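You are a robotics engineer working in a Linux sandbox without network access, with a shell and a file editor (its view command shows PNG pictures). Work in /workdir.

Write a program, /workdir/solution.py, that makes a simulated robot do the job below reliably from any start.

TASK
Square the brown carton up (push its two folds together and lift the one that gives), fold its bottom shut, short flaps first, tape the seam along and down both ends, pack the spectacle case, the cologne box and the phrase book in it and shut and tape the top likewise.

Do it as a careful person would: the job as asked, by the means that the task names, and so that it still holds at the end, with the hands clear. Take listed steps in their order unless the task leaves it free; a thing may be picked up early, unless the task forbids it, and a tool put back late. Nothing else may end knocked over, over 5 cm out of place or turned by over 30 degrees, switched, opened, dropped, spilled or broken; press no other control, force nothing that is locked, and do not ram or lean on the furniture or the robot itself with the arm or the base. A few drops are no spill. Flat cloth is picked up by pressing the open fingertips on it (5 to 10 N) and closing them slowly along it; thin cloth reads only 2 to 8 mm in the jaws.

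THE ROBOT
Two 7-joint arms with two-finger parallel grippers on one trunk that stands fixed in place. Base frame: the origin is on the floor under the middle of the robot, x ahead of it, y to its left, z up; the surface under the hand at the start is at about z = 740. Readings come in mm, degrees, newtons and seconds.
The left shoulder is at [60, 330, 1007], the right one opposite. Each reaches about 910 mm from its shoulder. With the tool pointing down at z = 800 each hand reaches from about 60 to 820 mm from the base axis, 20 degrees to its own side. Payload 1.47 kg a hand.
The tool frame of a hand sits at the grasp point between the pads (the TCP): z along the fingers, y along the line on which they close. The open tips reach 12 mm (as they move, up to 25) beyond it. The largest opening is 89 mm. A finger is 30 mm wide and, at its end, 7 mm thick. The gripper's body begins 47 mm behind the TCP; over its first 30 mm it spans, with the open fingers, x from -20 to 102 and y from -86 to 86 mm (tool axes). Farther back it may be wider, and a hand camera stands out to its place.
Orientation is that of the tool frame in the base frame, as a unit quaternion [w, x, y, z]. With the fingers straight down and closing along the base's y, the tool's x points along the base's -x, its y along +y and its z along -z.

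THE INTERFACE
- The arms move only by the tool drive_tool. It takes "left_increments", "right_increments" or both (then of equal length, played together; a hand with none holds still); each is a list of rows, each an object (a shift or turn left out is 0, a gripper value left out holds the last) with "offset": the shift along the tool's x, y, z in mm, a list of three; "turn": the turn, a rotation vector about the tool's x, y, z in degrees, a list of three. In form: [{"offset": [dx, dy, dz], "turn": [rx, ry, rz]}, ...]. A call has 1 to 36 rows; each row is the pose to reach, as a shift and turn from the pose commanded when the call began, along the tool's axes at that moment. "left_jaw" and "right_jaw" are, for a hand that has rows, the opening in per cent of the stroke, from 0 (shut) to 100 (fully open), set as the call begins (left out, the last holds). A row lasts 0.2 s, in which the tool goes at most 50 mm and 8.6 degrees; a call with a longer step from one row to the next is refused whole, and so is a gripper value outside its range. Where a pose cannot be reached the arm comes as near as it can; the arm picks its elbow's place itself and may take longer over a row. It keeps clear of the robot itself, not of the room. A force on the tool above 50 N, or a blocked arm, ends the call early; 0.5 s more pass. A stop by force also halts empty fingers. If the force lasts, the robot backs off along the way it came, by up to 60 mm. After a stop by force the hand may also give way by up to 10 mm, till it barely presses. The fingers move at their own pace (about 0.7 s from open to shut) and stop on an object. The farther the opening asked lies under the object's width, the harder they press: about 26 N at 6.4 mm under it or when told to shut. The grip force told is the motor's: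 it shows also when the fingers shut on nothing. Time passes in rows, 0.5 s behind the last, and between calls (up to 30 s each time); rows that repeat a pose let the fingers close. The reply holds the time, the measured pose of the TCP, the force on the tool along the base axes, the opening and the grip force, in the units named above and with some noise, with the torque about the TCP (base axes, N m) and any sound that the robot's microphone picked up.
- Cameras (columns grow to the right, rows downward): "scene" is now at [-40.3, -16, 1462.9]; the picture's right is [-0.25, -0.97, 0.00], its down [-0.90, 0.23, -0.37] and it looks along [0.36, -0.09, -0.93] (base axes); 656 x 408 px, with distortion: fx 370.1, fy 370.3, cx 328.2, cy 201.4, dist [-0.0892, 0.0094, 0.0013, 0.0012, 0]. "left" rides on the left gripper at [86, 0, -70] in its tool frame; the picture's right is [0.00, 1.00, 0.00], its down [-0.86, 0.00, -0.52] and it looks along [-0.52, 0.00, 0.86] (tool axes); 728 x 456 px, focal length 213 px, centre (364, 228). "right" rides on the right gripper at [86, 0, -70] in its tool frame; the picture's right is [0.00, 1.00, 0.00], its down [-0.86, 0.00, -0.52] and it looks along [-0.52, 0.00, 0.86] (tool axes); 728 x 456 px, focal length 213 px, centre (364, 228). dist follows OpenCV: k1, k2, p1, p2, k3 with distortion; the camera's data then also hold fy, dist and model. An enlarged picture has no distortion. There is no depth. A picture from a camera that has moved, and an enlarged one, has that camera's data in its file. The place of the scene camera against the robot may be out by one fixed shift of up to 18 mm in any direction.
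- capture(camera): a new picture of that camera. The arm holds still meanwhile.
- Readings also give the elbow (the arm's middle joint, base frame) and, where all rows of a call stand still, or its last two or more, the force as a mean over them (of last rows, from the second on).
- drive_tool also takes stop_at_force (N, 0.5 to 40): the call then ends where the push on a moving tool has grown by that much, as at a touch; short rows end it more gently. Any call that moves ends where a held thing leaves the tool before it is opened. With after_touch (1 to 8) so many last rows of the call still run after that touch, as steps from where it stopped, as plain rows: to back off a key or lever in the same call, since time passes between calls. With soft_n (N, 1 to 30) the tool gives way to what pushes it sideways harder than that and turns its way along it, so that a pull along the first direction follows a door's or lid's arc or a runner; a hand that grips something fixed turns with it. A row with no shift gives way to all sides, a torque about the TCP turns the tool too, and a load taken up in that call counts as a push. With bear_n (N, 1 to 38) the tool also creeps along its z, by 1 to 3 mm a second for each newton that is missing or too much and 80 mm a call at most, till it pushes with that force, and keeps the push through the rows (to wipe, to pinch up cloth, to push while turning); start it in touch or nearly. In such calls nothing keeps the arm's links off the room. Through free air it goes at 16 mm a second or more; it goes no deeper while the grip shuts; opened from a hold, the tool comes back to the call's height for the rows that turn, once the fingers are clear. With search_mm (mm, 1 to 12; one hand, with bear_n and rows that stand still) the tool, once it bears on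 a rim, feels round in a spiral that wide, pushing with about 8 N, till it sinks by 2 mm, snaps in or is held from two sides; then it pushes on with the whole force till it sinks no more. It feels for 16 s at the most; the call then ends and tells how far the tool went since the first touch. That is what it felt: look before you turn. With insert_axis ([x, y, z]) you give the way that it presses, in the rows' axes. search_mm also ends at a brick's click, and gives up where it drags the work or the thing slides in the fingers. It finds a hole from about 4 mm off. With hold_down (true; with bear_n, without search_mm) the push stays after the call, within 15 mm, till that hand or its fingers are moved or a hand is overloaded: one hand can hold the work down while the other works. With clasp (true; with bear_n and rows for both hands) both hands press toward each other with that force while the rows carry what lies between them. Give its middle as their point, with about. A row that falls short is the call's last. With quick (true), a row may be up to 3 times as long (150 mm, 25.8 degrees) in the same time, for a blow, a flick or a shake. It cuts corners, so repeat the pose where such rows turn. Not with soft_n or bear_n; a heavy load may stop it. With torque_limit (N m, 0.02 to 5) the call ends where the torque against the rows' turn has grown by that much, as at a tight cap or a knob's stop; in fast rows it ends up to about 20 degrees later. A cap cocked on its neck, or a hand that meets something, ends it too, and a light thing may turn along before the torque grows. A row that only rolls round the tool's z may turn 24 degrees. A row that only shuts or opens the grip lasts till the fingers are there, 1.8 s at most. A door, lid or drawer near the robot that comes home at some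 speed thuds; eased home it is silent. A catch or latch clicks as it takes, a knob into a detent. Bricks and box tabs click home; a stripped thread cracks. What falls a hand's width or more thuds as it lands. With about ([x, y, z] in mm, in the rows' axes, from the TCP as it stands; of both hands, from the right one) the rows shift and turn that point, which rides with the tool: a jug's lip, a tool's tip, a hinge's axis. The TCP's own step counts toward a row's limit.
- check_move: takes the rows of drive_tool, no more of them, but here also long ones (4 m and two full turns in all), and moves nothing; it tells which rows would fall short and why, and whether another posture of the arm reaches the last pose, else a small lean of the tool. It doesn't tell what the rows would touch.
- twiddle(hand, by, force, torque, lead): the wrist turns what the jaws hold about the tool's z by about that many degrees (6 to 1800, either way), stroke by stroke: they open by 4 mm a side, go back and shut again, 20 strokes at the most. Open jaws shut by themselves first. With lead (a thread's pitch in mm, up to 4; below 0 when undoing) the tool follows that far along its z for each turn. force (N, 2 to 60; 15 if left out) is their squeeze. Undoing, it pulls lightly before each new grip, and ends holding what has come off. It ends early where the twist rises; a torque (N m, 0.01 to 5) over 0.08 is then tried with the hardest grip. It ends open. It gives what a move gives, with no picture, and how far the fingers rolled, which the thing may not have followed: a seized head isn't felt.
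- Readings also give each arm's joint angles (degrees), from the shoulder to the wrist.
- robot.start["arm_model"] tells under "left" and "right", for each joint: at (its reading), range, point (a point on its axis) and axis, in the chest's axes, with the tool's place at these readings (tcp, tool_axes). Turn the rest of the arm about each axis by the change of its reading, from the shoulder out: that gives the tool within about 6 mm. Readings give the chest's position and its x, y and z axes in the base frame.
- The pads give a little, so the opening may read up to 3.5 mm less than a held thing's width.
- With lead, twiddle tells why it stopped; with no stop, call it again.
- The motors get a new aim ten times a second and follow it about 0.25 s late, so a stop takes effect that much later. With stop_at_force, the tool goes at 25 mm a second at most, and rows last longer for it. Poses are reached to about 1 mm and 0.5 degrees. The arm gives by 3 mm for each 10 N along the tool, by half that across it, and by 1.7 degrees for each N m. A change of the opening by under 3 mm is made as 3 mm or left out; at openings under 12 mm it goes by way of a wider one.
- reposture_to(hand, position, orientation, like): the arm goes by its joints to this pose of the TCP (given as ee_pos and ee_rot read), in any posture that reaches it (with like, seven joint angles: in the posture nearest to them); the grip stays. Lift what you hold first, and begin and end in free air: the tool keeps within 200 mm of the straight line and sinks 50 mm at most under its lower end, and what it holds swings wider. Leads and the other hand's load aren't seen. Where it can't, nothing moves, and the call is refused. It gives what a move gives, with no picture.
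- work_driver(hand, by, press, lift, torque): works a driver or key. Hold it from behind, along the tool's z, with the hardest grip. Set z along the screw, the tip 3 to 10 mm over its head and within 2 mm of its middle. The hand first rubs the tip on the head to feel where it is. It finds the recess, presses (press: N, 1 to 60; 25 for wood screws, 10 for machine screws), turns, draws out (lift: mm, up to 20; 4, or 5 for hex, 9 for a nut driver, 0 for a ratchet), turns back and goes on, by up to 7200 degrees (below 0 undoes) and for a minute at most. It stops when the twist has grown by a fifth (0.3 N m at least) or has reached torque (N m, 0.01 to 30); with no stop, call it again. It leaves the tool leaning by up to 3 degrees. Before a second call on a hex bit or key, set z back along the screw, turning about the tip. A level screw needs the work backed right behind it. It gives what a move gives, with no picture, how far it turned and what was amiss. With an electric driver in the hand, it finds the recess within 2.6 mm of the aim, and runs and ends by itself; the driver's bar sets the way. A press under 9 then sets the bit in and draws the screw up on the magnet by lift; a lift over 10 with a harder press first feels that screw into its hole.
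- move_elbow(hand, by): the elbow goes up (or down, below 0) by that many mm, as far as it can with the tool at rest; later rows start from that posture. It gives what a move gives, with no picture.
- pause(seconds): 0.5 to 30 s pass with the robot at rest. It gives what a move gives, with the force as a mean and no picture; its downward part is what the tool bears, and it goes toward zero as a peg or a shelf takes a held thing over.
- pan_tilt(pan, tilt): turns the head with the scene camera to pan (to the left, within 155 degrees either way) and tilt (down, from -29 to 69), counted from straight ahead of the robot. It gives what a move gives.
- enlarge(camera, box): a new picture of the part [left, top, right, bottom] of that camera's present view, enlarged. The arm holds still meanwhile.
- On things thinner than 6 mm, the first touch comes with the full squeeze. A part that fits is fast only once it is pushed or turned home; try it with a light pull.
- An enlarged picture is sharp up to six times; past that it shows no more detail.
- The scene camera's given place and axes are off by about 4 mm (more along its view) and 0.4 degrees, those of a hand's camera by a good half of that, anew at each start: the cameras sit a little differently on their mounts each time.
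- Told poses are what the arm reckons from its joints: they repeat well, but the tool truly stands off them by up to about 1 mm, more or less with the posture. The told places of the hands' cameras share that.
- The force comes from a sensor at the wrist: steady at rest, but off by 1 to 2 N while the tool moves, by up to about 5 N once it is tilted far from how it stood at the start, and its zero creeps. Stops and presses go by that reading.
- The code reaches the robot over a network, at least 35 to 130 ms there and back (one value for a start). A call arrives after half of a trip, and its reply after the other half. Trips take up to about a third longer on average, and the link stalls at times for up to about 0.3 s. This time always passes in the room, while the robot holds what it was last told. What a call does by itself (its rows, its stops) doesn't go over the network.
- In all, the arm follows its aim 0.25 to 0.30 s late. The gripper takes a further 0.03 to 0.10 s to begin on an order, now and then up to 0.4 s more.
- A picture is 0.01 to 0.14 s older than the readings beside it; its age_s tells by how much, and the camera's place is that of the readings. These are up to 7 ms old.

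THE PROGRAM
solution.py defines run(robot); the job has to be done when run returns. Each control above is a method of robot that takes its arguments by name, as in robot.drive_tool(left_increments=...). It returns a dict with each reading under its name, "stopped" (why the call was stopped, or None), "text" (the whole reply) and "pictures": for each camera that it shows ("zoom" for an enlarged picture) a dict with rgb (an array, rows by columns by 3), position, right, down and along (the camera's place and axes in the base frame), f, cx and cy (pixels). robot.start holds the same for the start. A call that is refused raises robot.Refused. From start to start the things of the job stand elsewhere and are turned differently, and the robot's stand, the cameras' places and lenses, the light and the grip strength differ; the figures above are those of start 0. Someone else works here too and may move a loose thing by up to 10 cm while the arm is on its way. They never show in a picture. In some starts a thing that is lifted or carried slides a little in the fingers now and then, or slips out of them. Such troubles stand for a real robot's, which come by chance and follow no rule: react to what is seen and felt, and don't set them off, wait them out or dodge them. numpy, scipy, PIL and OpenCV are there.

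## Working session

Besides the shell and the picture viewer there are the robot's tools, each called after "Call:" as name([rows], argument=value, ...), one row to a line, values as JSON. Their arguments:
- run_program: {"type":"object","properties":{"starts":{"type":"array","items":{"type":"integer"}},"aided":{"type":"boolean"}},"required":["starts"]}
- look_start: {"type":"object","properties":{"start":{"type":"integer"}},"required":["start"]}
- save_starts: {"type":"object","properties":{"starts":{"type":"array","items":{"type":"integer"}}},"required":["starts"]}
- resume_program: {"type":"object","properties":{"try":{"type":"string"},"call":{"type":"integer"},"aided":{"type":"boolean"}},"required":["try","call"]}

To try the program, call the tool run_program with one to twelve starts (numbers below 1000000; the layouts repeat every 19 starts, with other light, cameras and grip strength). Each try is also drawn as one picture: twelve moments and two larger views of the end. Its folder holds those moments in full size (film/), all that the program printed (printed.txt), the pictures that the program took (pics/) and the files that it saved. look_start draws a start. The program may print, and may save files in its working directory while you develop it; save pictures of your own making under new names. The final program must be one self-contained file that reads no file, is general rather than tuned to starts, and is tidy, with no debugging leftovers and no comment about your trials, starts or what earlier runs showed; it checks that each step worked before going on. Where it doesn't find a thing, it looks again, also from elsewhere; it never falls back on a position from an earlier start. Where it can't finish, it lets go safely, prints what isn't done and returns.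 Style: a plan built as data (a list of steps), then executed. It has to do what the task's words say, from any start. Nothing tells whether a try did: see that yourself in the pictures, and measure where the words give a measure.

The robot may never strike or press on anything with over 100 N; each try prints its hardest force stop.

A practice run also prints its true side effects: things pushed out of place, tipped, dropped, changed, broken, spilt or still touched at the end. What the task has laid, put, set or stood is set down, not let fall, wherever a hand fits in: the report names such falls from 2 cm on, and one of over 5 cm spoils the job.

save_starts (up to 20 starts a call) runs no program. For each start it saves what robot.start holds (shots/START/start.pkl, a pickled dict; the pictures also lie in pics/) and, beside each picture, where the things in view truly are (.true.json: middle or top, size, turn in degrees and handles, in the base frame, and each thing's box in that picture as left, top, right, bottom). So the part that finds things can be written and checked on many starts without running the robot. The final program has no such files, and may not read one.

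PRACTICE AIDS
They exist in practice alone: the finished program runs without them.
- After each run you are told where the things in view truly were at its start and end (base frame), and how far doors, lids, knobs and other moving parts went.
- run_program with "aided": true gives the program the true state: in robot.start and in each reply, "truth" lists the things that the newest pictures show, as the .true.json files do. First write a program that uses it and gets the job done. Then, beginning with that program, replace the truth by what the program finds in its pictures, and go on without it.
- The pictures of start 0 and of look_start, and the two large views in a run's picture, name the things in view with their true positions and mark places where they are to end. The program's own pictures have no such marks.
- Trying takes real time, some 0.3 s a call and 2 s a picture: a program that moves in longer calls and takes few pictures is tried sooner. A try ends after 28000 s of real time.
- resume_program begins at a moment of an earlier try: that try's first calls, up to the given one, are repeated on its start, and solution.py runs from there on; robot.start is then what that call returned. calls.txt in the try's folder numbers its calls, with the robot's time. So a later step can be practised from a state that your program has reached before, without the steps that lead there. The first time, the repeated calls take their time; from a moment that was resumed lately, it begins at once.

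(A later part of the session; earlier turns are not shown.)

Call:
run_program(starts=[193,194,195,196,197,198,199,200,201,210,229,208], aided=true)

```text
start 193: the program ran to its end; ended at 1010 s after 541 calls; force stops 0; side effects: none; picture: runs/094_start193/film.png
truly, at the start (base frame, mm): brown carton middle [379.0, -158.0, 742.0], turned -102.0 degrees; spectacle case middle [364.0, 185.0, 757.0], turned -34.0 degrees; brown carton inside top [337.0, -150.0, 813.0], turned -102.0 degrees; cologne box middle [506.0, 60.0, 758.0], turned -98.0 degrees; phrase book middle [618.0, 166.0, 753.0], turned 23.0 degrees; brown carton front top flap middle [461.0, -175.0, 742.0], turned to 0.0 degrees (shut 90.0, open 0.0); brown carton left top flap middle [464.0, -140.0, 748.0], turned to 0.0 degrees (shut 90.0, open 0.0); brown carton left wall middle [386.0, -124.0, 748.0], turned to 2.0 degrees (shut 90.0, open 0.0); brown carton back top flap middle [433.0, -312.0, 751.0], turned to 0.0 degrees (shut 90.0, open 0.0); brown carton back wall middle [351.0, -295.0, 751.0], turned to 178.0 degrees (shut 90.0, open 0.0); brown carton left bottom flap middle [307.0, -108.0, 748.0], turned to 0.0 degrees (shut 90.0, open 0.0); brown carton front bottom flap middle [296.0, -142.0, 742.0], turned to 0.0 degrees (shut 90.0, open 0.0); brown carton back bottom flap middle [269.0, -279.0, 751.0], turned to 0.0 degrees (shut 90.0, open 0.0); carton leaflet middle [765.0, -123.0, 873.0], turned -85.0 degrees; red tape gun middle [445.0, -539.0, 769.0], turned 15.0 degrees
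truly, at the end (base frame, mm): brown carton middle [470.0, -208.0, 790.0], turned -87.0 degrees; brown carton right top flap middle [400.0, -286.0, 834.0], turned to 90.0 degrees (shut 90.0, open 0.0); red tape gun middle [445.0, -536.0, 769.0], turned 16.0 degrees; brown carton right wall middle [404.0, -321.0, 790.0], turned to 87.3 degrees (shut 90.0, open 0.0)
truly, parts that move: brown carton front top flap turns from 90 (shut) to 0 (open) degrees: 0 at the start, -86.9 to 90.3 on the way, 90.3 at the end; brown carton left top flap turns from 90 (shut) to 0 (open) degrees: 0 at the start, 0 to 102.6 on the way, 90 at the end; brown carton left wall turns from 90 (shut) to 0 (open) degrees: 2 at the start, 2 to 127.2 on the way, 87.3 at the end; brown carton back top flap turns from 90 (shut) to 0 (open) degrees: 0 at the start, -86.9 to 90.3 on the way, 90.3 at the end; brown carton back wall turns from 90 (shut) to 0 (open) degrees: 178 at the start, 52.8 to 178 on the way, 92.7 at the end; brown carton left bottom flap turns from 90 (shut) to 0 (open) degrees: 0 at the start, 0 to 162.3 on the way, 89.8 at the end; brown carton front bottom flap turns from 90 (shut) to 0 (open) degrees: 0 at the start, 0 to 90.5 on the way, 90.1 at the end; brown carton back bottom flap turns from 90 (shut) to 0 (open) degrees: 0 at the start, 0 to 90.5 on the way, 90.1 at the end

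start 194: the program ran to its end; ended at 1073 s after 589 calls; force stops 0; side effects: none; picture: runs/094_start194/film.png
truly, at the start (base frame, mm): brown carton middle [440.0, -253.0, 742.0], turned -77.0 degrees; spectacle case middle [382.0, 56.0, 757.0], turned 19.0 degrees; brown carton inside top [399.0, -262.0, 813.0], turned -77.0 degrees; cologne box middle [426.0, -73.0, 758.0], turned 81.0 degrees; phrase book middle [561.0, -3.0, 753.0], turned 91.0 degrees; red tape gun middle [481.0, -596.0, 769.0], turned 34.0 degrees; brown carton back bottom flap middle [391.0, -408.0, 751.0], turned to 0.0 degrees (shut 90.0, open 0.0); brown carton back wall middle [472.0, -389.0, 751.0], turned to 178.0 degrees (shut 90.0, open 0.0); brown carton back top flap middle [554.0, -369.0, 751.0], turned to 0.0 degrees (shut 90.0, open 0.0); brown carton front bottom flap middle [358.0, -272.0, 742.0], turned to 0.0 degrees (shut 90.0, open 0.0); brown carton left top flap middle [509.0, -200.0, 748.0], turned to 0.0 degrees (shut 90.0, open 0.0); grey paperback book middle [730.0, 270.0, 1055.0], turned -84.0 degrees; brown carton left wall middle [431.0, -218.0, 748.0], turned to 2.0 degrees (shut 90.0, open 0.0); front half of the grey paperback book middle [730.0, 270.0, 1064.0], turned to -0.0 degrees (shut 0.0, open 180.0); cover of the grey paperback book middle [730.0, 270.0, 1069.0], turned to -0.0 degrees (shut 0.0, open 180.0); brown carton left bottom flap middle [354.0, -237.0, 748.0], turned to 0.0 degrees (shut 90.0, open 0.0)
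truly, at the end (base frame, mm): brown carton middle [465.0, -260.0, 790.0], turned -88.0 degrees; brown carton right top flap middle [395.0, -336.0, 834.0], turned to 90.0 degrees (shut 90.0, open 0.0); brown carton right wall middle [398.0, -372.0, 790.0], turned to 87.7 degrees (shut 90.0, open 0.0); brown carton back top flap middle [358.0, -269.0, 838.0], turned to 90.3 degrees (shut 90.0, open 0.0); brown carton back wall middle [322.0, -271.0, 790.0], turned to 92.3 degrees (shut 90.0, open 0.0)
truly, parts that move: brown carton back bottom flap turns from 90 (shut) to 0 (open) degrees: 0 at the start, 0 to 90.6 on the way, 90.1 at the end; brown carton back wall turns from 90 (shut) to 0 (open) degrees: 178 at the start, 52.6 to 178 on the way, 92.3 at the end; brown carton back top flap turns from 90 (shut) to 0 (open) degrees: 0 at the start, -86.3 to 90.3 on the way, 90.3 at the end; brown carton front bottom flap turns from 90 (shut) to 0 (open) degrees: 0 at the start, 0 to 90.5 on the way, 90.1 at the end; brown carton left top flap turns from 90 (shut) to 0 (open) degrees: 0 at the start, 0 to 102.7 on the way, 90 at the end; brown carton left wall turns from 90 (shut) to 0 (open) degrees: 2 at the start, 2 to 127.4 on the way, 87.7 at the end; front half of the grey paperback book turns from 0 (shut) to 180 (open) degrees: -0 at the start, -0 to -0 on the way, -0 at the end; cover of the grey paperback book turns from 0 (shut) to 180 (open) degrees: -0 at the start, -0 to -0 on the way, -0 at the end

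start 195: the program ran to its end; ended at 995 s after 471 calls; force stops 0; side effects: none; picture: runs/094_start195/film.png
truly, at the start (base frame, mm): brown carton middle [478.0, -163.0, 742.0], turned -102.0 degrees; spectacle case middle [456.0, 157.0, 757.0], turned 7.0 degrees; brown carton inside top [436.0, -154.0, 813.0], turned -102.0 degrees; cologne box middle [421.0, 33.0, 758.0], turned 18.0 degrees; phrase book middle [576.0, 36.0, 753.0], turned -139.0 degrees; brown carton back bottom flap middle [366.0, -282.0, 751.0], turned to 0.0 degrees (shut 90.0, open 0.0); brown carton back wall middle [448.0, -300.0, 751.0], turned to 178.0 degrees (shut 90.0, open 0.0); brown carton front bottom flap middle [396.0, -145.0, 742.0], turned to 0.0 degrees (shut 90.0, open 0.0); brown carton left bottom flap middle [407.0, -112.0, 748.0], turned to 0.0 degrees (shut 90.0, open 0.0); brown carton left wall middle [485.0, -129.0, 748.0], turned to 2.0 degrees (shut 90.0, open 0.0); brown carton back top flap middle [530.0, -318.0, 751.0], turned to 0.0 degrees (shut 90.0, open 0.0); brown carton front top flap middle [560.0, -181.0, 742.0], turned to 0.0 degrees (shut 90.0, open 0.0); brown carton left top flap middle [563.0, -146.0, 748.0], turned to 0.0 degrees (shut 90.0, open 0.0); cover of the grey paperback book middle [730.0, 370.0, 1069.0], turned to -0.0 degrees (shut 0.0, open 180.0); front half of the grey paperback book middle [730.0, 370.0, 1064.0], turned to -0.0 degrees (shut 0.0, open 180.0); grey paperback book middle [730.0, 370.0, 1055.0], turned -84.0 degrees
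truly, at the end (base frame, mm): brown carton middle [459.0, -207.0, 790.0], turned -88.0 degrees; spectacle case middle [387.0, -214.0, 764.0], turned -89.0 degrees; brown carton inside top [388.0, -209.0, 748.0], turned -88.0 degrees; cologne box middle [432.0, -13.0, 758.0], turned 16.0 degrees; phrase book middle [576.0, 36.0, 753.0], turned -139.0 degrees; brown carton right top flap middle [391.0, -319.0, 870.0], turned to -0.0 degrees (shut 90.0, open 0.0); red tape gun middle [398.0, -568.0, 769.0], turned 10.0 degrees; brown carton back top flap middle [292.0, -218.0, 864.0], turned to -42.6 degrees (shut 90.0, open 0.0); brown carton right wall middle [391.0, -319.0, 790.0], turned to 87.3 degrees (shut 90.0, open 0.0)
truly, parts that move: brown carton back bottom flap turns from 90 (shut) to 0 (open) degrees: 0 at the start, -1 to 90.5 on the way, 90.4 at the end; brown carton back wall turns from 90 (shut) to 0 (open) degrees: 178 at the start, 52.9 to 178 on the way, 92.7 at the end; brown carton front bottom flap turns from 90 (shut) to 0 (open) degrees: 0 at the start, -0.7 to 90.5 on the way, 90.4 at the end; brown carton left bottom flap turns from 90 (shut) to 0 (open) degrees: 0 at the start, 0 to 162.6 on the way, 90.1 at the end; brown carton left wall turns from 90 (shut) to 0 (open) degrees: 2 at the start, 2 to 127.1 on the way, 87.3 at the end; brown carton back top flap turns from 90 (shut) to 0 (open) degrees: 0 at the start, -85.4 to 0.8 on the way, -42.6 at the end; brown carton front top flap turns from 90 (shut) to 0 (open) degrees: 0 at the start, -87.4 to 1 on the way, -43.5 at the end; brown carton left top flap turns from 90 (shut) to 0 (open) degrees: 0 at the start, 0 to 0 on the way, 0 at the end

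start 196: the program ran to its end; ended at 1019 s after 543 calls; force stops 0; side effects: none; picture: runs/094_start196/film.png
truly, at the start (base frame, mm): brown carton middle [523.0, -201.0, 742.0], turned -89.0 degrees; spectacle case middle [407.0, 57.0, 757.0], turned 166.0 degrees; brown carton inside top [481.0, -201.0, 813.0], turned -89.0 degrees; cologne box middle [552.0, 103.0, 758.0], turned 152.0 degrees; phrase book middle [676.0, -10.0, 753.0], turned 25.0 degrees; brown carton back bottom flap middle [441.0, -342.0, 751.0], turned to 0.0 degrees (shut 90.0, open 0.0); brown carton front bottom flap middle [440.0, -202.0, 742.0], turned to 0.0 degrees (shut 90.0, open 0.0); brown carton left bottom flap middle [443.0, -167.0, 748.0], turned to 0.0 degrees (shut 90.0, open 0.0); brown carton back wall middle [525.0, -341.0, 751.0], turned to 178.0 degrees (shut 90.0, open 0.0); brown carton left wall middle [523.0, -166.0, 748.0], turned to 2.0 degrees (shut 90.0, open 0.0); brown carton left top flap middle [603.0, -165.0, 748.0], turned to 0.0 degrees (shut 90.0, open 0.0); brown carton back top flap middle [609.0, -340.0, 751.0], turned to 0.0 degrees (shut 90.0, open 0.0); brown carton front top flap middle [607.0, -200.0, 742.0], turned to 0.0 degrees (shut 90.0, open 0.0); grey paperback book middle [830.0, 320.0, 1055.0], turned -84.0 degrees
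truly, at the end (base frame, mm): brown carton middle [471.0, -204.0, 790.0], turned -87.0 degrees; brown carton right top flap middle [402.0, -282.0, 834.0], turned to 90.0 degrees (shut 90.0, open 0.0); brown carton right wall middle [405.0, -318.0, 790.0], turned to 87.3 degrees (shut 90.0, open 0.0)
truly, parts that move: brown carton back bottom flap turns from 90 (shut) to 0 (open) degrees: 0 at the start, 0 to 90.5 on the way, 90 at the end; brown carton front bottom flap turns from 90 (shut) to 0 (open) degrees: 0 at the start, 0 to 90.5 on the way, 90.1 at the end; brown carton left bottom flap turns from 90 (shut) to 0 (open) degrees: 0 at the start, 0 to 162.6 on the way, 89.8 at the end; brown carton back wall turns from 90 (shut) to 0 (open) degrees: 178 at the start, 52.7 to 178 on the way, 92.7 at the end; brown carton left wall turns from 90 (shut) to 0 (open) degrees: 2 at the start, 2 to 127.3 on the way, 87.3 at the end; brown carton left top flap turns from 90 (shut) to 0 (open) degrees: 0 at the start, 0 to 102.7 on the way, 90 at the end; brown carton back top flap turns from 90 (shut) to 0 (open) degrees: 0 at the start, -85 to 90.3 on the way, 90.3 at the end; brown carton front top flap turns from 90 (shut) to 0 (open) degrees: 0 at the start, -87.2 to 90.3 on the way, 90.3 at the end

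start 197: the program ran to its end; ended at 1043 s after 558 calls; force stops 0; side effects: none; picture: runs/094_start197/film.png
truly, at the start (base frame, mm): brown carton middle [408.0, -192.0, 742.0], turned -62.0 degrees; spectacle case middle [301.0, 98.0, 757.0], turned -162.0 degrees; brown carton inside top [371.0, -212.0, 813.0], turned -62.0 degrees; cologne box middle [316.0, -11.0, 758.0], turned -103.0 degrees; phrase book middle [562.0, 38.0, 753.0], turned 49.0 degrees; brown carton back bottom flap middle [400.0, -355.0, 751.0], turned to 0.0 degrees (shut 90.0, open 0.0); brown carton back wall middle [474.0, -315.0, 751.0], turned to 178.0 degrees (shut 90.0, open 0.0); brown carton left top flap middle [462.0, -123.0, 748.0], turned to 0.0 degrees (shut 90.0, open 0.0); brown carton front bottom flap middle [334.0, -231.0, 742.0], turned to 0.0 degrees (shut 90.0, open 0.0); brown carton left bottom flap middle [321.0, -198.0, 748.0], turned to 0.0 degrees (shut 90.0, open 0.0); brown carton back top flap middle [548.0, -276.0, 751.0], turned to 0.0 degrees (shut 90.0, open 0.0); grey paperback book middle [730.0, 320.0, 1055.0], turned -84.0 degrees; front half of the grey paperback book middle [730.0, 320.0, 1064.0], turned to -0.0 degrees (shut 0.0, open 180.0); cover of the grey paperback book middle [730.0, 320.0, 1069.0], turned to -0.0 degrees (shut 0.0, open 180.0); brown carton left wall middle [392.0, -161.0, 748.0], turned to 2.0 degrees (shut 90.0, open 0.0); brown carton front top flap middle [482.0, -152.0, 742.0], turned to 0.0 degrees (shut 90.0, open 0.0)
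truly, at the end (base frame, mm): brown carton middle [460.0, -218.0, 790.0], turned -87.0 degrees; brown carton right top flap middle [391.0, -297.0, 834.0], turned to 90.0 degrees (shut 90.0, open 0.0); brown carton right wall middle [394.0, -332.0, 790.0], turned to 87.3 degrees (shut 90.0, open 0.0); brown carton back top flap middle [353.0, -230.0, 838.0], turned to 90.3 degrees (shut 90.0, open 0.0)
truly, parts that move: brown carton back bottom flap turns from 90 (shut) to 0 (open) degrees: 0 at the start, 0 to 90.5 on the way, 90.1 at the end; brown carton back wall turns from 90 (shut) to 0 (open) degrees: 178 at the start, 53 to 178 on the way, 92.7 at the end; brown carton left top flap turns from 90 (shut) to 0 (open) degrees: 0 at the start, 0 to 102.7 on the way, 90 at the end; brown carton front bottom flap turns from 90 (shut) to 0 (open) degrees: 0 at the start, 0 to 90.5 on the way, 90.1 at the end; brown carton left bottom flap turns from 90 (shut) to 0 (open) degrees: 0 at the start, 0 to 162.5 on the way, 89.8 at the end; brown carton back top flap turns from 90 (shut) to 0 (open) degrees: 0 at the start, -85.5 to 90.3 on the way, 90.3 at the end; front half of the grey paperback book turns from 0 (shut) to 180 (open) degrees: -0 at the start, -0 to -0 on the way, -0 at the end; cover of the grey paperback book turns from 0 (shut) to 180 (open) degrees: -0 at the start, -0 to -0 on the way, -0 at the end

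start 198: the program ran to its end; ended at 1187 s after 609 calls; force stops 0; side effects: none; picture: runs/094_start198/film.png
truly, at the start (base frame, mm): brown carton middle [383.0, -134.0, 742.0], turned -81.0 degrees; spectacle case middle [286.0, 146.0, 757.0], turned -161.0 degrees; brown carton inside top [341.0, -140.0, 813.0], turned -81.0 degrees; cologne box middle [453.0, 92.0, 758.0], turned -124.0 degrees; phrase book middle [572.0, 122.0, 753.0], turned -6.0 degrees; brown carton back wall middle [404.0, -272.0, 751.0], turned to 178.0 degrees (shut 90.0, open 0.0); brown carton back top flap middle [487.0, -259.0, 751.0], turned to 0.0 degrees (shut 90.0, open 0.0); brown carton left wall middle [377.0, -99.0, 748.0], turned to 2.0 degrees (shut 90.0, open 0.0); brown carton front top flap middle [465.0, -121.0, 742.0], turned to 0.0 degrees (shut 90.0, open 0.0); brown carton back bottom flap middle [321.0, -285.0, 751.0], turned to 0.0 degrees (shut 90.0, open 0.0); brown carton left top flap middle [456.0, -87.0, 748.0], turned to 0.0 degrees (shut 90.0, open 0.0); brown carton front bottom flap middle [300.0, -146.0, 742.0], turned to 0.0 degrees (shut 90.0, open 0.0); brown carton left bottom flap middle [298.0, -111.0, 748.0], turned to 0.0 degrees (shut 90.0, open 0.0); grey paperback book middle [730.0, 370.0, 1055.0], turned -84.0 degrees; front half of the grey paperback book middle [730.0, 370.0, 1064.0], turned to -0.0 degrees (shut 0.0, open 180.0); cover of the grey paperback book middle [730.0, 370.0, 1069.0], turned to -0.0 degrees (shut 0.0, open 180.0)
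truly, at the end (base frame, mm): brown carton middle [463.0, -207.0, 790.0], turned -87.0 degrees; red tape gun middle [391.0, -499.0, 769.0], turned 18.0 degrees; brown carton right top flap middle [394.0, -285.0, 834.0], turned to 90.0 degrees (shut 90.0, open 0.0); brown carton right wall middle [397.0, -320.0, 790.0], turned to 87.3 degrees (shut 90.0, open 0.0)
truly, parts that move: brown carton back wall turns from 90 (shut) to 0 (open) degrees: 178 at the start, 53.3 to 178 on the way, 92.7 at the end; brown carton back top flap turns from 90 (shut) to 0 (open) degrees: 0 at the start, -86.2 to 90.3 on the way, 90.3 at the end; brown carton left wall turns from 90 (shut) to 0 (open) degrees: 2 at the start, 2 to 126.7 on the way, 87.3 at the end; brown carton front top flap turns from 90 (shut) to 0 (open) degrees: 0 at the start, -87.4 to 90.3 on the way, 90.3 at the end; brown carton back bottom flap turns from 90 (shut) to 0 (open) degrees: 0 at the start, 0 to 90.5 on the way, 90.1 at the end; brown carton left top flap turns from 90 (shut) to 0 (open) degrees: 0 at the start, 0 to 102.7 on the way, 90 at the end; brown carton front bottom flap turns from 90 (shut) to 0 (open) degrees: 0 at the start, 0 to 90.5 on the way, 90.1 at the end; brown carton left bottom flap turns from 90 (shut) to 0 (open) degrees: 0 at the start, 0 to 162.4 on the way, 89.8 at the end

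start 199: the program ran to its end; ended at 1028 s after 550 calls; force stops 0; side effects: none; picture: runs/094_start199/film.png
truly, at the start (base frame, mm): brown carton middle [408.0, -158.0, 742.0], turned -74.0 degrees; spectacle case middle [601.0, 173.0, 757.0], turned -174.0 degrees; brown carton inside top [368.0, -170.0, 813.0], turned -74.0 degrees; cologne box middle [392.0, 52.0, 758.0], turned -174.0 degrees; phrase book middle [548.0, 58.0, 753.0], turned -12.0 degrees; brown carton back top flap middle [528.0, -269.0, 751.0], turned to 0.0 degrees (shut 90.0, open 0.0); brown carton back wall middle [448.0, -293.0, 751.0], turned to 178.0 degrees (shut 90.0, open 0.0); red tape gun middle [541.0, -501.0, 769.0], turned 9.0 degrees; brown carton back bottom flap middle [367.0, -316.0, 751.0], turned to 0.0 degrees (shut 90.0, open 0.0); brown carton front top flap middle [488.0, -135.0, 742.0], turned to 0.0 degrees (shut 90.0, open 0.0); brown carton left top flap middle [475.0, -102.0, 748.0], turned to 0.0 degrees (shut 90.0, open 0.0); brown carton left wall middle [398.0, -125.0, 748.0], turned to 2.0 degrees (shut 90.0, open 0.0); carton leaflet middle [858.0, -234.0, 873.0], turned -89.0 degrees; brown carton front bottom flap middle [328.0, -182.0, 742.0], turned to 0.0 degrees (shut 90.0, open 0.0); brown carton left bottom flap middle [321.0, -147.0, 748.0], turned to 0.0 degrees (shut 90.0, open 0.0)
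truly, at the end (base frame, mm): brown carton middle [475.0, -206.0, 790.0], turned -87.0 degrees; brown carton right top flap middle [406.0, -284.0, 834.0], turned to 90.0 degrees (shut 90.0, open 0.0); brown carton right wall middle [409.0, -319.0, 790.0], turned to 87.3 degrees (shut 90.0, open 0.0)
truly, parts that move: brown carton back top flap turns from 90 (shut) to 0 (open) degrees: 0 at the start, -86.3 to 90.3 on the way, 90.3 at the end; brown carton back wall turns from 90 (shut) to 0 (open) degrees: 178 at the start, 52.6 to 178 on the way, 92.7 at the end; brown carton back bottom flap turns from 90 (shut) to 0 (open) degrees: 0 at the start, 0 to 90.5 on the way, 90.1 at the end; brown carton front top flap turns from 90 (shut) to 0 (open) degrees: 0 at the start, -86.6 to 90.3 on the way, 90.3 at the end; brown carton left top flap turns from 90 (shut) to 0 (open) degrees: 0 at the start, 0 to 102.7 on the way, 90 at the end; brown carton left wall turns from 90 (shut) to 0 (open) degrees: 2 at the start, 2 to 127.4 on the way, 87.3 at the end; brown carton front bottom flap turns from 90 (shut) to 0 (open) degrees: 0 at the start, 0 to 90.5 on the way, 90 at the end; brown carton left bottom flap turns from 90 (shut) to 0 (open) degrees: 0 at the start, 0 to 162.5 on the way, 89.8 at the end

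start 200: the program ran to its end; ended at 1092 s after 569 calls; force stops 0; side effects: none; picture: runs/094_start200/film.png
truly, at the start (base frame, mm): brown carton middle [456.0, -91.0, 742.0], turned -77.0 degrees; spectacle case middle [367.0, 142.0, 757.0], turned 104.0 degrees; brown carton inside top [415.0, -100.0, 813.0], turned -77.0 degrees; cologne box middle [497.0, 94.0, 758.0], turned 105.0 degrees; phrase book middle [633.0, 129.0, 753.0], turned 164.0 degrees; brown carton back wall middle [487.0, -228.0, 751.0], turned to 178.0 degrees (shut 90.0, open 0.0); brown carton back top flap middle [569.0, -210.0, 751.0], turned to 0.0 degrees (shut 90.0, open 0.0); brown carton back bottom flap middle [405.0, -246.0, 751.0], turned to 0.0 degrees (shut 90.0, open 0.0); brown carton front top flap middle [538.0, -73.0, 742.0], turned to 0.0 degrees (shut 90.0, open 0.0); brown carton left wall middle [449.0, -57.0, 748.0], turned to 2.0 degrees (shut 90.0, open 0.0); brown carton front bottom flap middle [374.0, -110.0, 742.0], turned to 0.0 degrees (shut 90.0, open 0.0); brown carton left top flap middle [527.0, -40.0, 748.0], turned to 0.0 degrees (shut 90.0, open 0.0); brown carton left bottom flap middle [371.0, -74.0, 748.0], turned to 0.0 degrees (shut 90.0, open 0.0); carton leaflet middle [788.0, -73.0, 873.0], turned -91.0 degrees; cover of the grey paperback book middle [780.0, 420.0, 1069.0], turned to -0.0 degrees (shut 0.0, open 180.0); red tape gun middle [523.0, -539.0, 769.0], turned -14.0 degrees
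truly, at the end (base frame, mm): brown carton middle [460.0, -207.0, 790.0], turned -88.0 degrees; brown carton right top flap middle [390.0, -284.0, 834.0], turned to 90.0 degrees (shut 90.0, open 0.0); brown carton right wall middle [393.0, -319.0, 790.0], turned to 87.3 degrees (shut 90.0, open 0.0)
truly, parts that move: brown carton back wall turns from 90 (shut) to 0 (open) degrees: 178 at the start, 52.9 to 178 on the way, 92.7 at the end; brown carton back top flap turns from 90 (shut) to 0 (open) degrees: 0 at the start, -86.8 to 90.3 on the way, 90.3 at the end; brown carton back bottom flap turns from 90 (shut) to 0 (open) degrees: 0 at the start, 0 to 90.5 on the way, 90.1 at the end; brown carton front top flap turns from 90 (shut) to 0 (open) degrees: 0 at the start, -87.1 to 90.3 on the way, 90.3 at the end; brown carton left wall turns from 90 (shut) to 0 (open) degrees: 2 at the start, 2 to 127.1 on the way, 87.3 at the end; brown carton front bottom flap turns from 90 (shut) to 0 (open) degrees: 0 at the start, 0 to 90.5 on the way, 90 at the end; brown carton left top flap turns from 90 (shut) to 0 (open) degrees: 0 at the start, 0 to 102.6 on the way, 90 at the end; brown carton left bottom flap turns from 90 (shut) to 0 (open) degrees: 0 at the start, 0 to 162.6 on the way, 89.8 at the end

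start 201: the program ran to its end; ended at 1130 s after 607 calls; force stops 0; side effects: none; picture: runs/094_start201/film.png
truly, at the start (base frame, mm): brown carton middle [576.0, -185.0, 742.0], turned -104.0 degrees; spectacle case middle [409.0, 49.0, 757.0], turned 21.0 degrees; brown carton inside top [535.0, -175.0, 813.0], turned -104.0 degrees; cologne box middle [612.0, 78.0, 758.0], turned 24.0 degrees; phrase book middle [738.0, 97.0, 753.0], turned -7.0 degrees; brown carton back bottom flap middle [462.0, -301.0, 751.0], turned to 0.0 degrees (shut 90.0, open 0.0); brown carton front bottom flap middle [495.0, -165.0, 742.0], turned to 0.0 degrees (shut 90.0, open 0.0); brown carton left bottom flap middle [507.0, -132.0, 748.0], turned to 0.0 degrees (shut 90.0, open 0.0); brown carton back wall middle [543.0, -321.0, 751.0], turned to 178.0 degrees (shut 90.0, open 0.0); brown carton left wall middle [584.0, -151.0, 748.0], turned to 2.0 degrees (shut 90.0, open 0.0); brown carton back top flap middle [625.0, -341.0, 751.0], turned to 0.0 degrees (shut 90.0, open 0.0); brown carton front top flap middle [658.0, -205.0, 742.0], turned to 0.0 degrees (shut 90.0, open 0.0); brown carton left top flap middle [662.0, -170.0, 748.0], turned to 0.0 degrees (shut 90.0, open 0.0); carton leaflet middle [807.0, -210.0, 873.0], turned -96.0 degrees; red tape gun middle [531.0, -552.0, 769.0], turned 12.0 degrees
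truly, at the end (base frame, mm): brown carton middle [475.0, -206.0, 790.0], turned -87.0 degrees; brown carton right top flap middle [406.0, -285.0, 834.0], turned to 90.0 degrees (shut 90.0, open 0.0); brown carton right wall middle [410.0, -320.0, 790.0], turned to 87.3 degrees (shut 90.0, open 0.0)
truly, parts that move: brown carton back bottom flap turns from 90 (shut) to 0 (open) degrees: 0 at the start, -0.8 to 90.6 on the way, 90.1 at the end; brown carton front bottom flap turns from 90 (shut) to 0 (open) degrees: 0 at the start, -1.1 to 90.4 on the way, 90.1 at the end; brown carton left bottom flap turns from 90 (shut) to 0 (open) degrees: 0 at the start, 0 to 162 on the way, 89.8 at the end; brown carton back wall turns from 90 (shut) to 0 (open) degrees: 178 at the start, 53.1 to 178 on the way, 92.7 at the end; brown carton left wall turns from 90 (shut) to 0 (open) degrees: 2 at the start, 2 to 126.9 on the way, 87.3 at the end; brown carton back top flap turns from 90 (shut) to 0 (open) degrees: 0 at the start, -86.7 to 90.3 on the way, 90.3 at the end; brown carton front top flap turns from 90 (shut) to 0 (open) degrees: 0 at the start, -87 to 90.3 on the way, 90.3 at the end; brown carton left top flap turns from 90 (shut) to 0 (open) degrees: 0 at the start, 0 to 102.7 on the way, 90 at the end

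start 210: the program ran to its end; ended at 1285 s after 678 calls; force stops 0; side effects: none; picture: runs/094_start210/film.png
truly, at the start (base frame, mm): brown carton middle [390.0, -40.0, 742.0], turned -90.0 degrees; spectacle case middle [370.0, 235.0, 757.0], turned -2.0 degrees; brown carton inside top [348.0, -40.0, 813.0], turned -90.0 degrees; cologne box middle [584.0, 142.0, 758.0], turned -100.0 degrees; phrase book middle [579.0, 252.0, 753.0], turned -113.0 degrees; grey paperback book middle [730.0, 470.0, 1055.0], turned -84.0 degrees; front half of the grey paperback book middle [730.0, 470.0, 1064.0], turned to -0.0 degrees (shut 0.0, open 180.0); brown carton back top flap middle [474.0, -180.0, 751.0], turned to 0.0 degrees (shut 90.0, open 0.0); cover of the grey paperback book middle [730.0, 470.0, 1069.0], turned to -0.0 degrees (shut 0.0, open 180.0); brown carton back wall middle [390.0, -180.0, 751.0], turned to 178.0 degrees (shut 90.0, open 0.0); brown carton front top flap middle [474.0, -40.0, 742.0], turned to 0.0 degrees (shut 90.0, open 0.0); brown carton back bottom flap middle [306.0, -180.0, 751.0], turned to 0.0 degrees (shut 90.0, open 0.0); brown carton left top flap middle [470.0, -5.0, 748.0], turned to 0.0 degrees (shut 90.0, open 0.0); brown carton left wall middle [390.0, -5.0, 748.0], turned to 2.0 degrees (shut 90.0, open 0.0); brown carton front bottom flap middle [306.0, -40.0, 742.0], turned to 0.0 degrees (shut 90.0, open 0.0); brown carton left bottom flap middle [310.0, -5.0, 748.0], turned to 0.0 degrees (shut 90.0, open 0.0)
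truly, at the end (base frame, mm): brown carton middle [468.0, -200.0, 790.0], turned -88.0 degrees; brown carton right top flap middle [397.0, -277.0, 834.0], turned to 90.0 degrees (shut 90.0, open 0.0); brown carton right wall middle [400.0, -313.0, 790.0], turned to 87.3 degrees (shut 90.0, open 0.0)
truly, parts that move: front half of the grey paperback book turns from 0 (shut) to 180 (open) degrees: -0 at the start, -0 to -0 on the way, -0 at the end; brown carton back top flap turns from 90 (shut) to 0 (open) degrees: 0 at the start, -85.9 to 90.3 on the way, 90.3 at the end; cover of the grey paperback book turns from 0 (shut) to 180 (open) degrees: -0 at the start, -0 to -0 on the way, -0 at the end; brown carton back wall turns from 90 (shut) to 0 (open) degrees: 178 at the start, 52.9 to 178 on the way, 92.7 at the end; brown carton front top flap turns from 90 (shut) to 0 (open) degrees: 0 at the start, -87 to 90.3 on the way, 90.3 at the end; brown carton back bottom flap turns from 90 (shut) to 0 (open) degrees: 0 at the start, 0 to 90.6 on the way, 90.1 at the end; brown carton left top flap turns from 90 (shut) to 0 (open) degrees: 0 at the start, 0 to 102.6 on the way, 90 at the end; brown carton left wall turns from 90 (shut) to 0 (open) degrees: 2 at the start, 2 to 127.1 on the way, 87.3 at the end

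start 229: the program ran to its end; ended at 1119 s after 598 calls; force stops 0; side effects: none; picture: runs/094_start229/film.png
truly, at the start (base frame, mm): brown carton middle [390.0, -40.0, 742.0], turned -90.0 degrees; spectacle case middle [370.0, 235.0, 757.0], turned -2.0 degrees; brown carton inside top [348.0, -40.0, 813.0], turned -90.0 degrees; cologne box middle [584.0, 142.0, 758.0], turned -100.0 degrees; phrase book middle [579.0, 252.0, 753.0], turned -113.0 degrees; brown carton front top flap middle [474.0, -40.0, 742.0], turned to 0.0 degrees (shut 90.0, open 0.0); brown carton back top flap middle [474.0, -180.0, 751.0], turned to 0.0 degrees (shut 90.0, open 0.0); brown carton left top flap middle [470.0, -5.0, 748.0], turned to 0.0 degrees (shut 90.0, open 0.0); brown carton back wall middle [390.0, -180.0, 751.0], turned to 178.0 degrees (shut 90.0, open 0.0); brown carton left wall middle [390.0, -5.0, 748.0], turned to 2.0 degrees (shut 90.0, open 0.0); brown carton front bottom flap middle [306.0, -40.0, 742.0], turned to 0.0 degrees (shut 90.0, open 0.0); brown carton left bottom flap middle [310.0, -5.0, 748.0], turned to 0.0 degrees (shut 90.0, open 0.0); brown carton back bottom flap middle [306.0, -180.0, 751.0], turned to 0.0 degrees (shut 90.0, open 0.0); carton leaflet middle [759.0, -110.0, 873.0], turned -90.0 degrees; grey paperback book middle [730.0, 470.0, 1055.0], turned -84.0 degrees; front half of the grey paperback book middle [730.0, 470.0, 1064.0], turned to -0.0 degrees (shut 0.0, open 180.0)
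truly, at the end (base frame, mm): brown carton middle [455.0, -194.0, 790.0], turned -87.0 degrees; brown carton right top flap middle [386.0, -272.0, 834.0], turned to 90.0 degrees (shut 90.0, open 0.0); brown carton right wall middle [389.0, -308.0, 790.0], turned to 87.3 degrees (shut 90.0, open 0.0)
truly, parts that move: brown carton front top flap turns from 90 (shut) to 0 (open) degrees: 0 at the start, -87.2 to 90.3 on the way, 90.3 at the end; brown carton back top flap turns from 90 (shut) to 0 (open) degrees: 0 at the start, -86.3 to 90.3 on the way, 90.3 at the end; brown carton left top flap turns from 90 (shut) to 0 (open) degrees: 0 at the start, 0 to 102.7 on the way, 90 at the end; brown carton back wall turns from 90 (shut) to 0 (open) degrees: 178 at the start, 52.9 to 178 on the way, 92.7 at the end; brown carton left wall turns from 90 (shut) to 0 (open) degrees: 2 at the start, 2 to 127.1 on the way, 87.3 at the end; brown carton front bottom flap turns from 90 (shut) to 0 (open) degrees: 0 at the start, 0 to 90.5 on the way, 90.1 at the end; brown carton left bottom flap turns from 90 (shut) to 0 (open) degrees: 0 at the start, 0 to 162.7 on the way, 89.8 at the end; brown carton back bottom flap turns from 90 (shut) to 0 (open) degrees: 0 at the start, 0 to 90.5 on the way, 90.1 at the end

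start 208: the program ran to its end; ended at 1067 s after 572 calls; force stops 0; side effects: none; picture: runs/094_start208/film.png
truly, at the start (base frame, mm): brown carton middle [339.0, -163.0, 742.0], turned -81.0 degrees; spectacle case middle [340.0, 138.0, 757.0], turned 8.0 degrees; brown carton inside top [297.0, -169.0, 813.0], turned -81.0 degrees; cologne box middle [351.0, 33.0, 758.0], turned -78.0 degrees; phrase book middle [655.0, 81.0, 753.0], turned 138.0 degrees; brown carton back top flap middle [443.0, -288.0, 751.0], turned to 0.0 degrees (shut 90.0, open 0.0); brown carton back wall middle [360.0, -301.0, 751.0], turned to 178.0 degrees (shut 90.0, open 0.0); carton leaflet middle [650.0, -222.0, 873.0], turned -100.0 degrees; red tape gun middle [515.0, -580.0, 769.0], turned 11.0 degrees; brown carton back bottom flap middle [277.0, -314.0, 751.0], turned to 0.0 degrees (shut 90.0, open 0.0); brown carton front top flap middle [421.0, -150.0, 742.0], turned to 0.0 degrees (shut 90.0, open 0.0); brown carton left top flap middle [412.0, -116.0, 748.0], turned to 0.0 degrees (shut 90.0, open 0.0); brown carton left wall middle [333.0, -128.0, 748.0], turned to 2.0 degrees (shut 90.0, open 0.0); brown carton left bottom flap middle [254.0, -140.0, 748.0], turned to 0.0 degrees (shut 90.0, open 0.0); brown carton front bottom flap middle [256.0, -176.0, 742.0], turned to 0.0 degrees (shut 90.0, open 0.0)
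truly, at the end (base frame, mm): brown carton middle [435.0, -206.0, 790.0], turned -87.0 degrees; brown carton right top flap middle [366.0, -284.0, 834.0], turned to 90.0 degrees (shut 90.0, open 0.0); brown carton right wall middle [369.0, -319.0, 790.0], turned to 87.9 degrees (shut 90.0, open 0.0); brown carton back top flap middle [327.0, -217.0, 838.0], turned to 90.3 degrees (shut 90.0, open 0.0)
truly, parts that move: brown carton back top flap turns from 90 (shut) to 0 (open) degrees: 0 at the start, -85.1 to 90.3 on the way, 90.3 at the end; brown carton back wall turns from 90 (shut) to 0 (open) degrees: 178 at the start, 53 to 178 on the way, 92.1 at the end; brown carton back bottom flap turns from 90 (shut) to 0 (open) degrees: 0 at the start, -0.8 to 90.7 on the way, 90.1 at the end; brown carton front top flap turns from 90 (shut) to 0 (open) degrees: 0 at the start, -88 to 90.3 on the way, 90.3 at the end; brown carton left top flap turns from 90 (shut) to 0 (open) degrees: 0 at the start, 0 to 102.6 on the way, 90 at the end; brown carton left wall turns from 90 (shut) to 0 (open) degrees: 2 at the start, 2 to 127 on the way, 87.9 at the end; brown carton left bottom flap turns from 90 (shut) to 0 (open) degrees: 0 at the start, 0 to 162.2 on the way, 89.7 at the end; brown carton front bottom flap turns from 90 (shut) to 0 (open) degrees: 0 at the start, -0.7 to 90.5 on the way, 90.1 at the end
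```

```bash
cd /workdir && awk '/== 10/,0' runs/094_start195/log.txt | cut -c1-220 | head -120
```

```text
== 10 pack the cologne box call 343 t 654
pack fault 0.09126817333717767
   345 l q [-42 -38  -5 123  -3  95 -46] fault 0.09
   349 r q [  -2  -15  -12  105   -3   89 -123] fault 0.09
   see cologne box [r] at [424.1  32.5] -71.5 bend 0 misfit 0.09 moved 4 err [ 3.1 -0.5] 0.5
   inhand cologne box [-101.1    5.7    7.4] 24.8 misfit 0.12 true centre [-14.1  -0.7  16.4]
   at ['pack:1644', 'take:1499'] call 359
Could not pack the cologne box: the cologne box is not well in the fingers.
   361 r q [-33 -39 -10 122  -6  95 -42] fault 0.08
   see flared [s] at [ 388.1 -215. ] 1.3 bend 5 misfit 0.03 moved 5
   see tape gun [s] at [ 546.1 -598.1] 10.2 bend -0 misfit 0.02 moved 3 err [-0.1 -5.9] 0.2
   see cologne box [s] at [429.3  36.2] -70.6 bend 4 misfit 0.02 moved 6 err [5.3 2.2] 1.4
   see phrase book [s] at [577.6  38.7] -47.9 bend 0 misfit 0.02 moved 0 err [1.6 2.7] 1.1
area 0.0
pack fault 0.08820757022670125
   370 l q [ 32  -4   4  95   0  89 -34] fault 0.09
   see cologne box [l] at [426.2  34.5] -72.4 bend 0 misfit 0.06 moved 4 err [2.2 0.5] -0.4
   inhand cologne box [-3.  -2.3  7.2] -0.1 misfit 0.22 true centre [-15.4   0.6  16.3]
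   381 >> heard: thud
   381 >> stopped in row 12 (left hand): the held thing left the tool; the commanded pose is now the measured one
   at ['pack:1645', 'move:406', 'play:364', 'check_load:394'] call 381
Could not pack the cologne box: the cologne box slipped out of the fingers.
   383 l q [-42 -38  -5 123  -3  95 -46] fault 0.10
   see flared [s] at [ 388.1 -215. ] 1.3 bend 3 misfit 0.03 moved 0
   see tape gun [s] at [ 546.7 -598. ] 10.3 bend -0 misfit 0.02 moved 1 err [ 0.5 -5.9] 0.3
   see cologne box [s] at [426.5 -14. ] -72.5 bend 0 misfit 0.02 moved 48 err [5.5 1. ] 1.5
   see phrase book [s] at [577.6  38.7] -47.9 bend 0 misfit 0.02 moved 0 err [1.6 2.7] 1.1
area 0.0
pack fault 0.08576487349207719
   392 r q [  -4  -15  -10  105   -3   89 -122] fault 0.09
   see cologne box [r] at [424.6 -15.9] -73.6 bend 0 misfit 0.09 moved 3 err [ 3.6 -0.9] 0.4
   inhand cologne box [-121.4   10.1   24.8] 33.0 misfit 0.16 true centre [-14.2   0.1  16. ]
   at ['pack:1644', 'take:1499'] call 402
Could not pack the cologne box: the cologne box is not well in the fingers.
   404 r q [-32 -39 -11 123  -6  95 -41] fault 0.08
   see flared [s] at [ 388.1 -215. ] 1.2 bend 3 misfit 0.03 moved 0
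   see tape gun [s] at [ 546.7 -598. ] 10.3 bend 0 misfit 0.02 moved 0 err [ 0.5 -5.9] 0.3
   see cologne box [s] at [429.3 -14.5] -70.4 bend -0 misfit 0.02 moved 5 err [ 5.3 -0.5] 3.6
   see phrase book [s] at [577.6  38.7] -47.9 bend 0 misfit 0.02 moved 0 err [1.6 2.7] 1.1
area 0.0
pack fault 0.08907501644164995
   413 r q [  -2  -14  -12  105   -3   89 -124] fault 0.09
   see cologne box [r] at [426.6 -14.6] -74.3 bend 0 misfit 0.09 moved 3 err [ 2.6 -0.6] -0.3
   inhand cologne box [-103.8    6.4   13.6] 32.7 misfit 0.16 true centre [-15.   -0.6  16.1]
   at ['pack:1644', 'take:1499'] call 423
Could not pack the cologne box: the cologne box is not well in the fingers.
   425 r q [-34 -39 -10 123  -6  95 -42] fault 0.08
   see flared [s] at [ 388. -215.] 1.2 bend 4 misfit 0.03 moved 0
   see tape gun [s] at [ 546.7 -598. ] 10.3 bend 0 misfit 0.02 moved 0 err [ 0.5 -5.9] 0.3
   see cologne box [s] at [431.5 -12.1] -73.3 bend 0 misfit 0.02 moved 5 err [5.5 1.9] 0.7
   see phrase book [s] at [577.6  38.7] -47.9 bend 0 misfit 0.02 moved 0 err [1.6 2.7] 1.1
area 0.0
pack fault 0.08658099260673949
   434 r q [  -5  -14  -10  104   -2   89 -121] fault 0.09
   see cologne box [r] at [429.5 -14.3] -73.9 bend 0 misfit 0.09 moved 3 err [ 3.5 -0.3] 0.1
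   inhand cologne box [-94.    4.    9.2] 33.3 misfit 0.16 true centre [-14.4  -0.5  16.8]
   at ['pack:1644', 'take:1499'] call 444
Could not pack the cologne box: the cologne box is not well in the fingers.
   446 r q [-33 -39 -10 123  -6  95 -42] fault 0.08
   see flared [s] at [ 387.9 -215. ] 1.0 bend 1 misfit 0.03 moved 0
   see tape gun [s] at [ 546.7 -598. ] 10.3 bend 0 misfit 0.02 moved 0 err [ 0.5 -5.9] 0.3
   see cologne box [s] at [434.1 -12.6] -72.5 bend 0 misfit 0.02 moved 5 err [6.1 0.4] 1.5
   see phrase book [s] at [577.6  38.7] -47.9 bend 0 misfit 0.02 moved 0 err [1.6 2.7] 1.1
area 0.0
pack fault 0.08754312906562736
   455 r q [  -3  -13  -11  104   -2   89 -122] fault 0.09
   see cologne box [r] at [431.8 -13.7] -74.4 bend 1 misfit 0.08 moved 3 err [ 3.8 -0.7] -0.4
   inhand cologne box [-104.1    6.9   14.5] 33.1 misfit 0.13 true centre [-15.    0.   16.6]
   at ['pack:1644', 'take:1499'] call 465
Could not pack the cologne box: the cologne box is not well in the fingers.
   peek  wall 87 87 B 90 90 90 90 T 0 0 -43 -42 [459, -207, 790] -88 90
   468 r q [-32 -39 -11 123  -6  95 -42] fault 0.08
Not done: pack the cologne box; pack the phrase book; fold the top shut; tape the top; leave the tape gun in its place; take the hands clear.
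```

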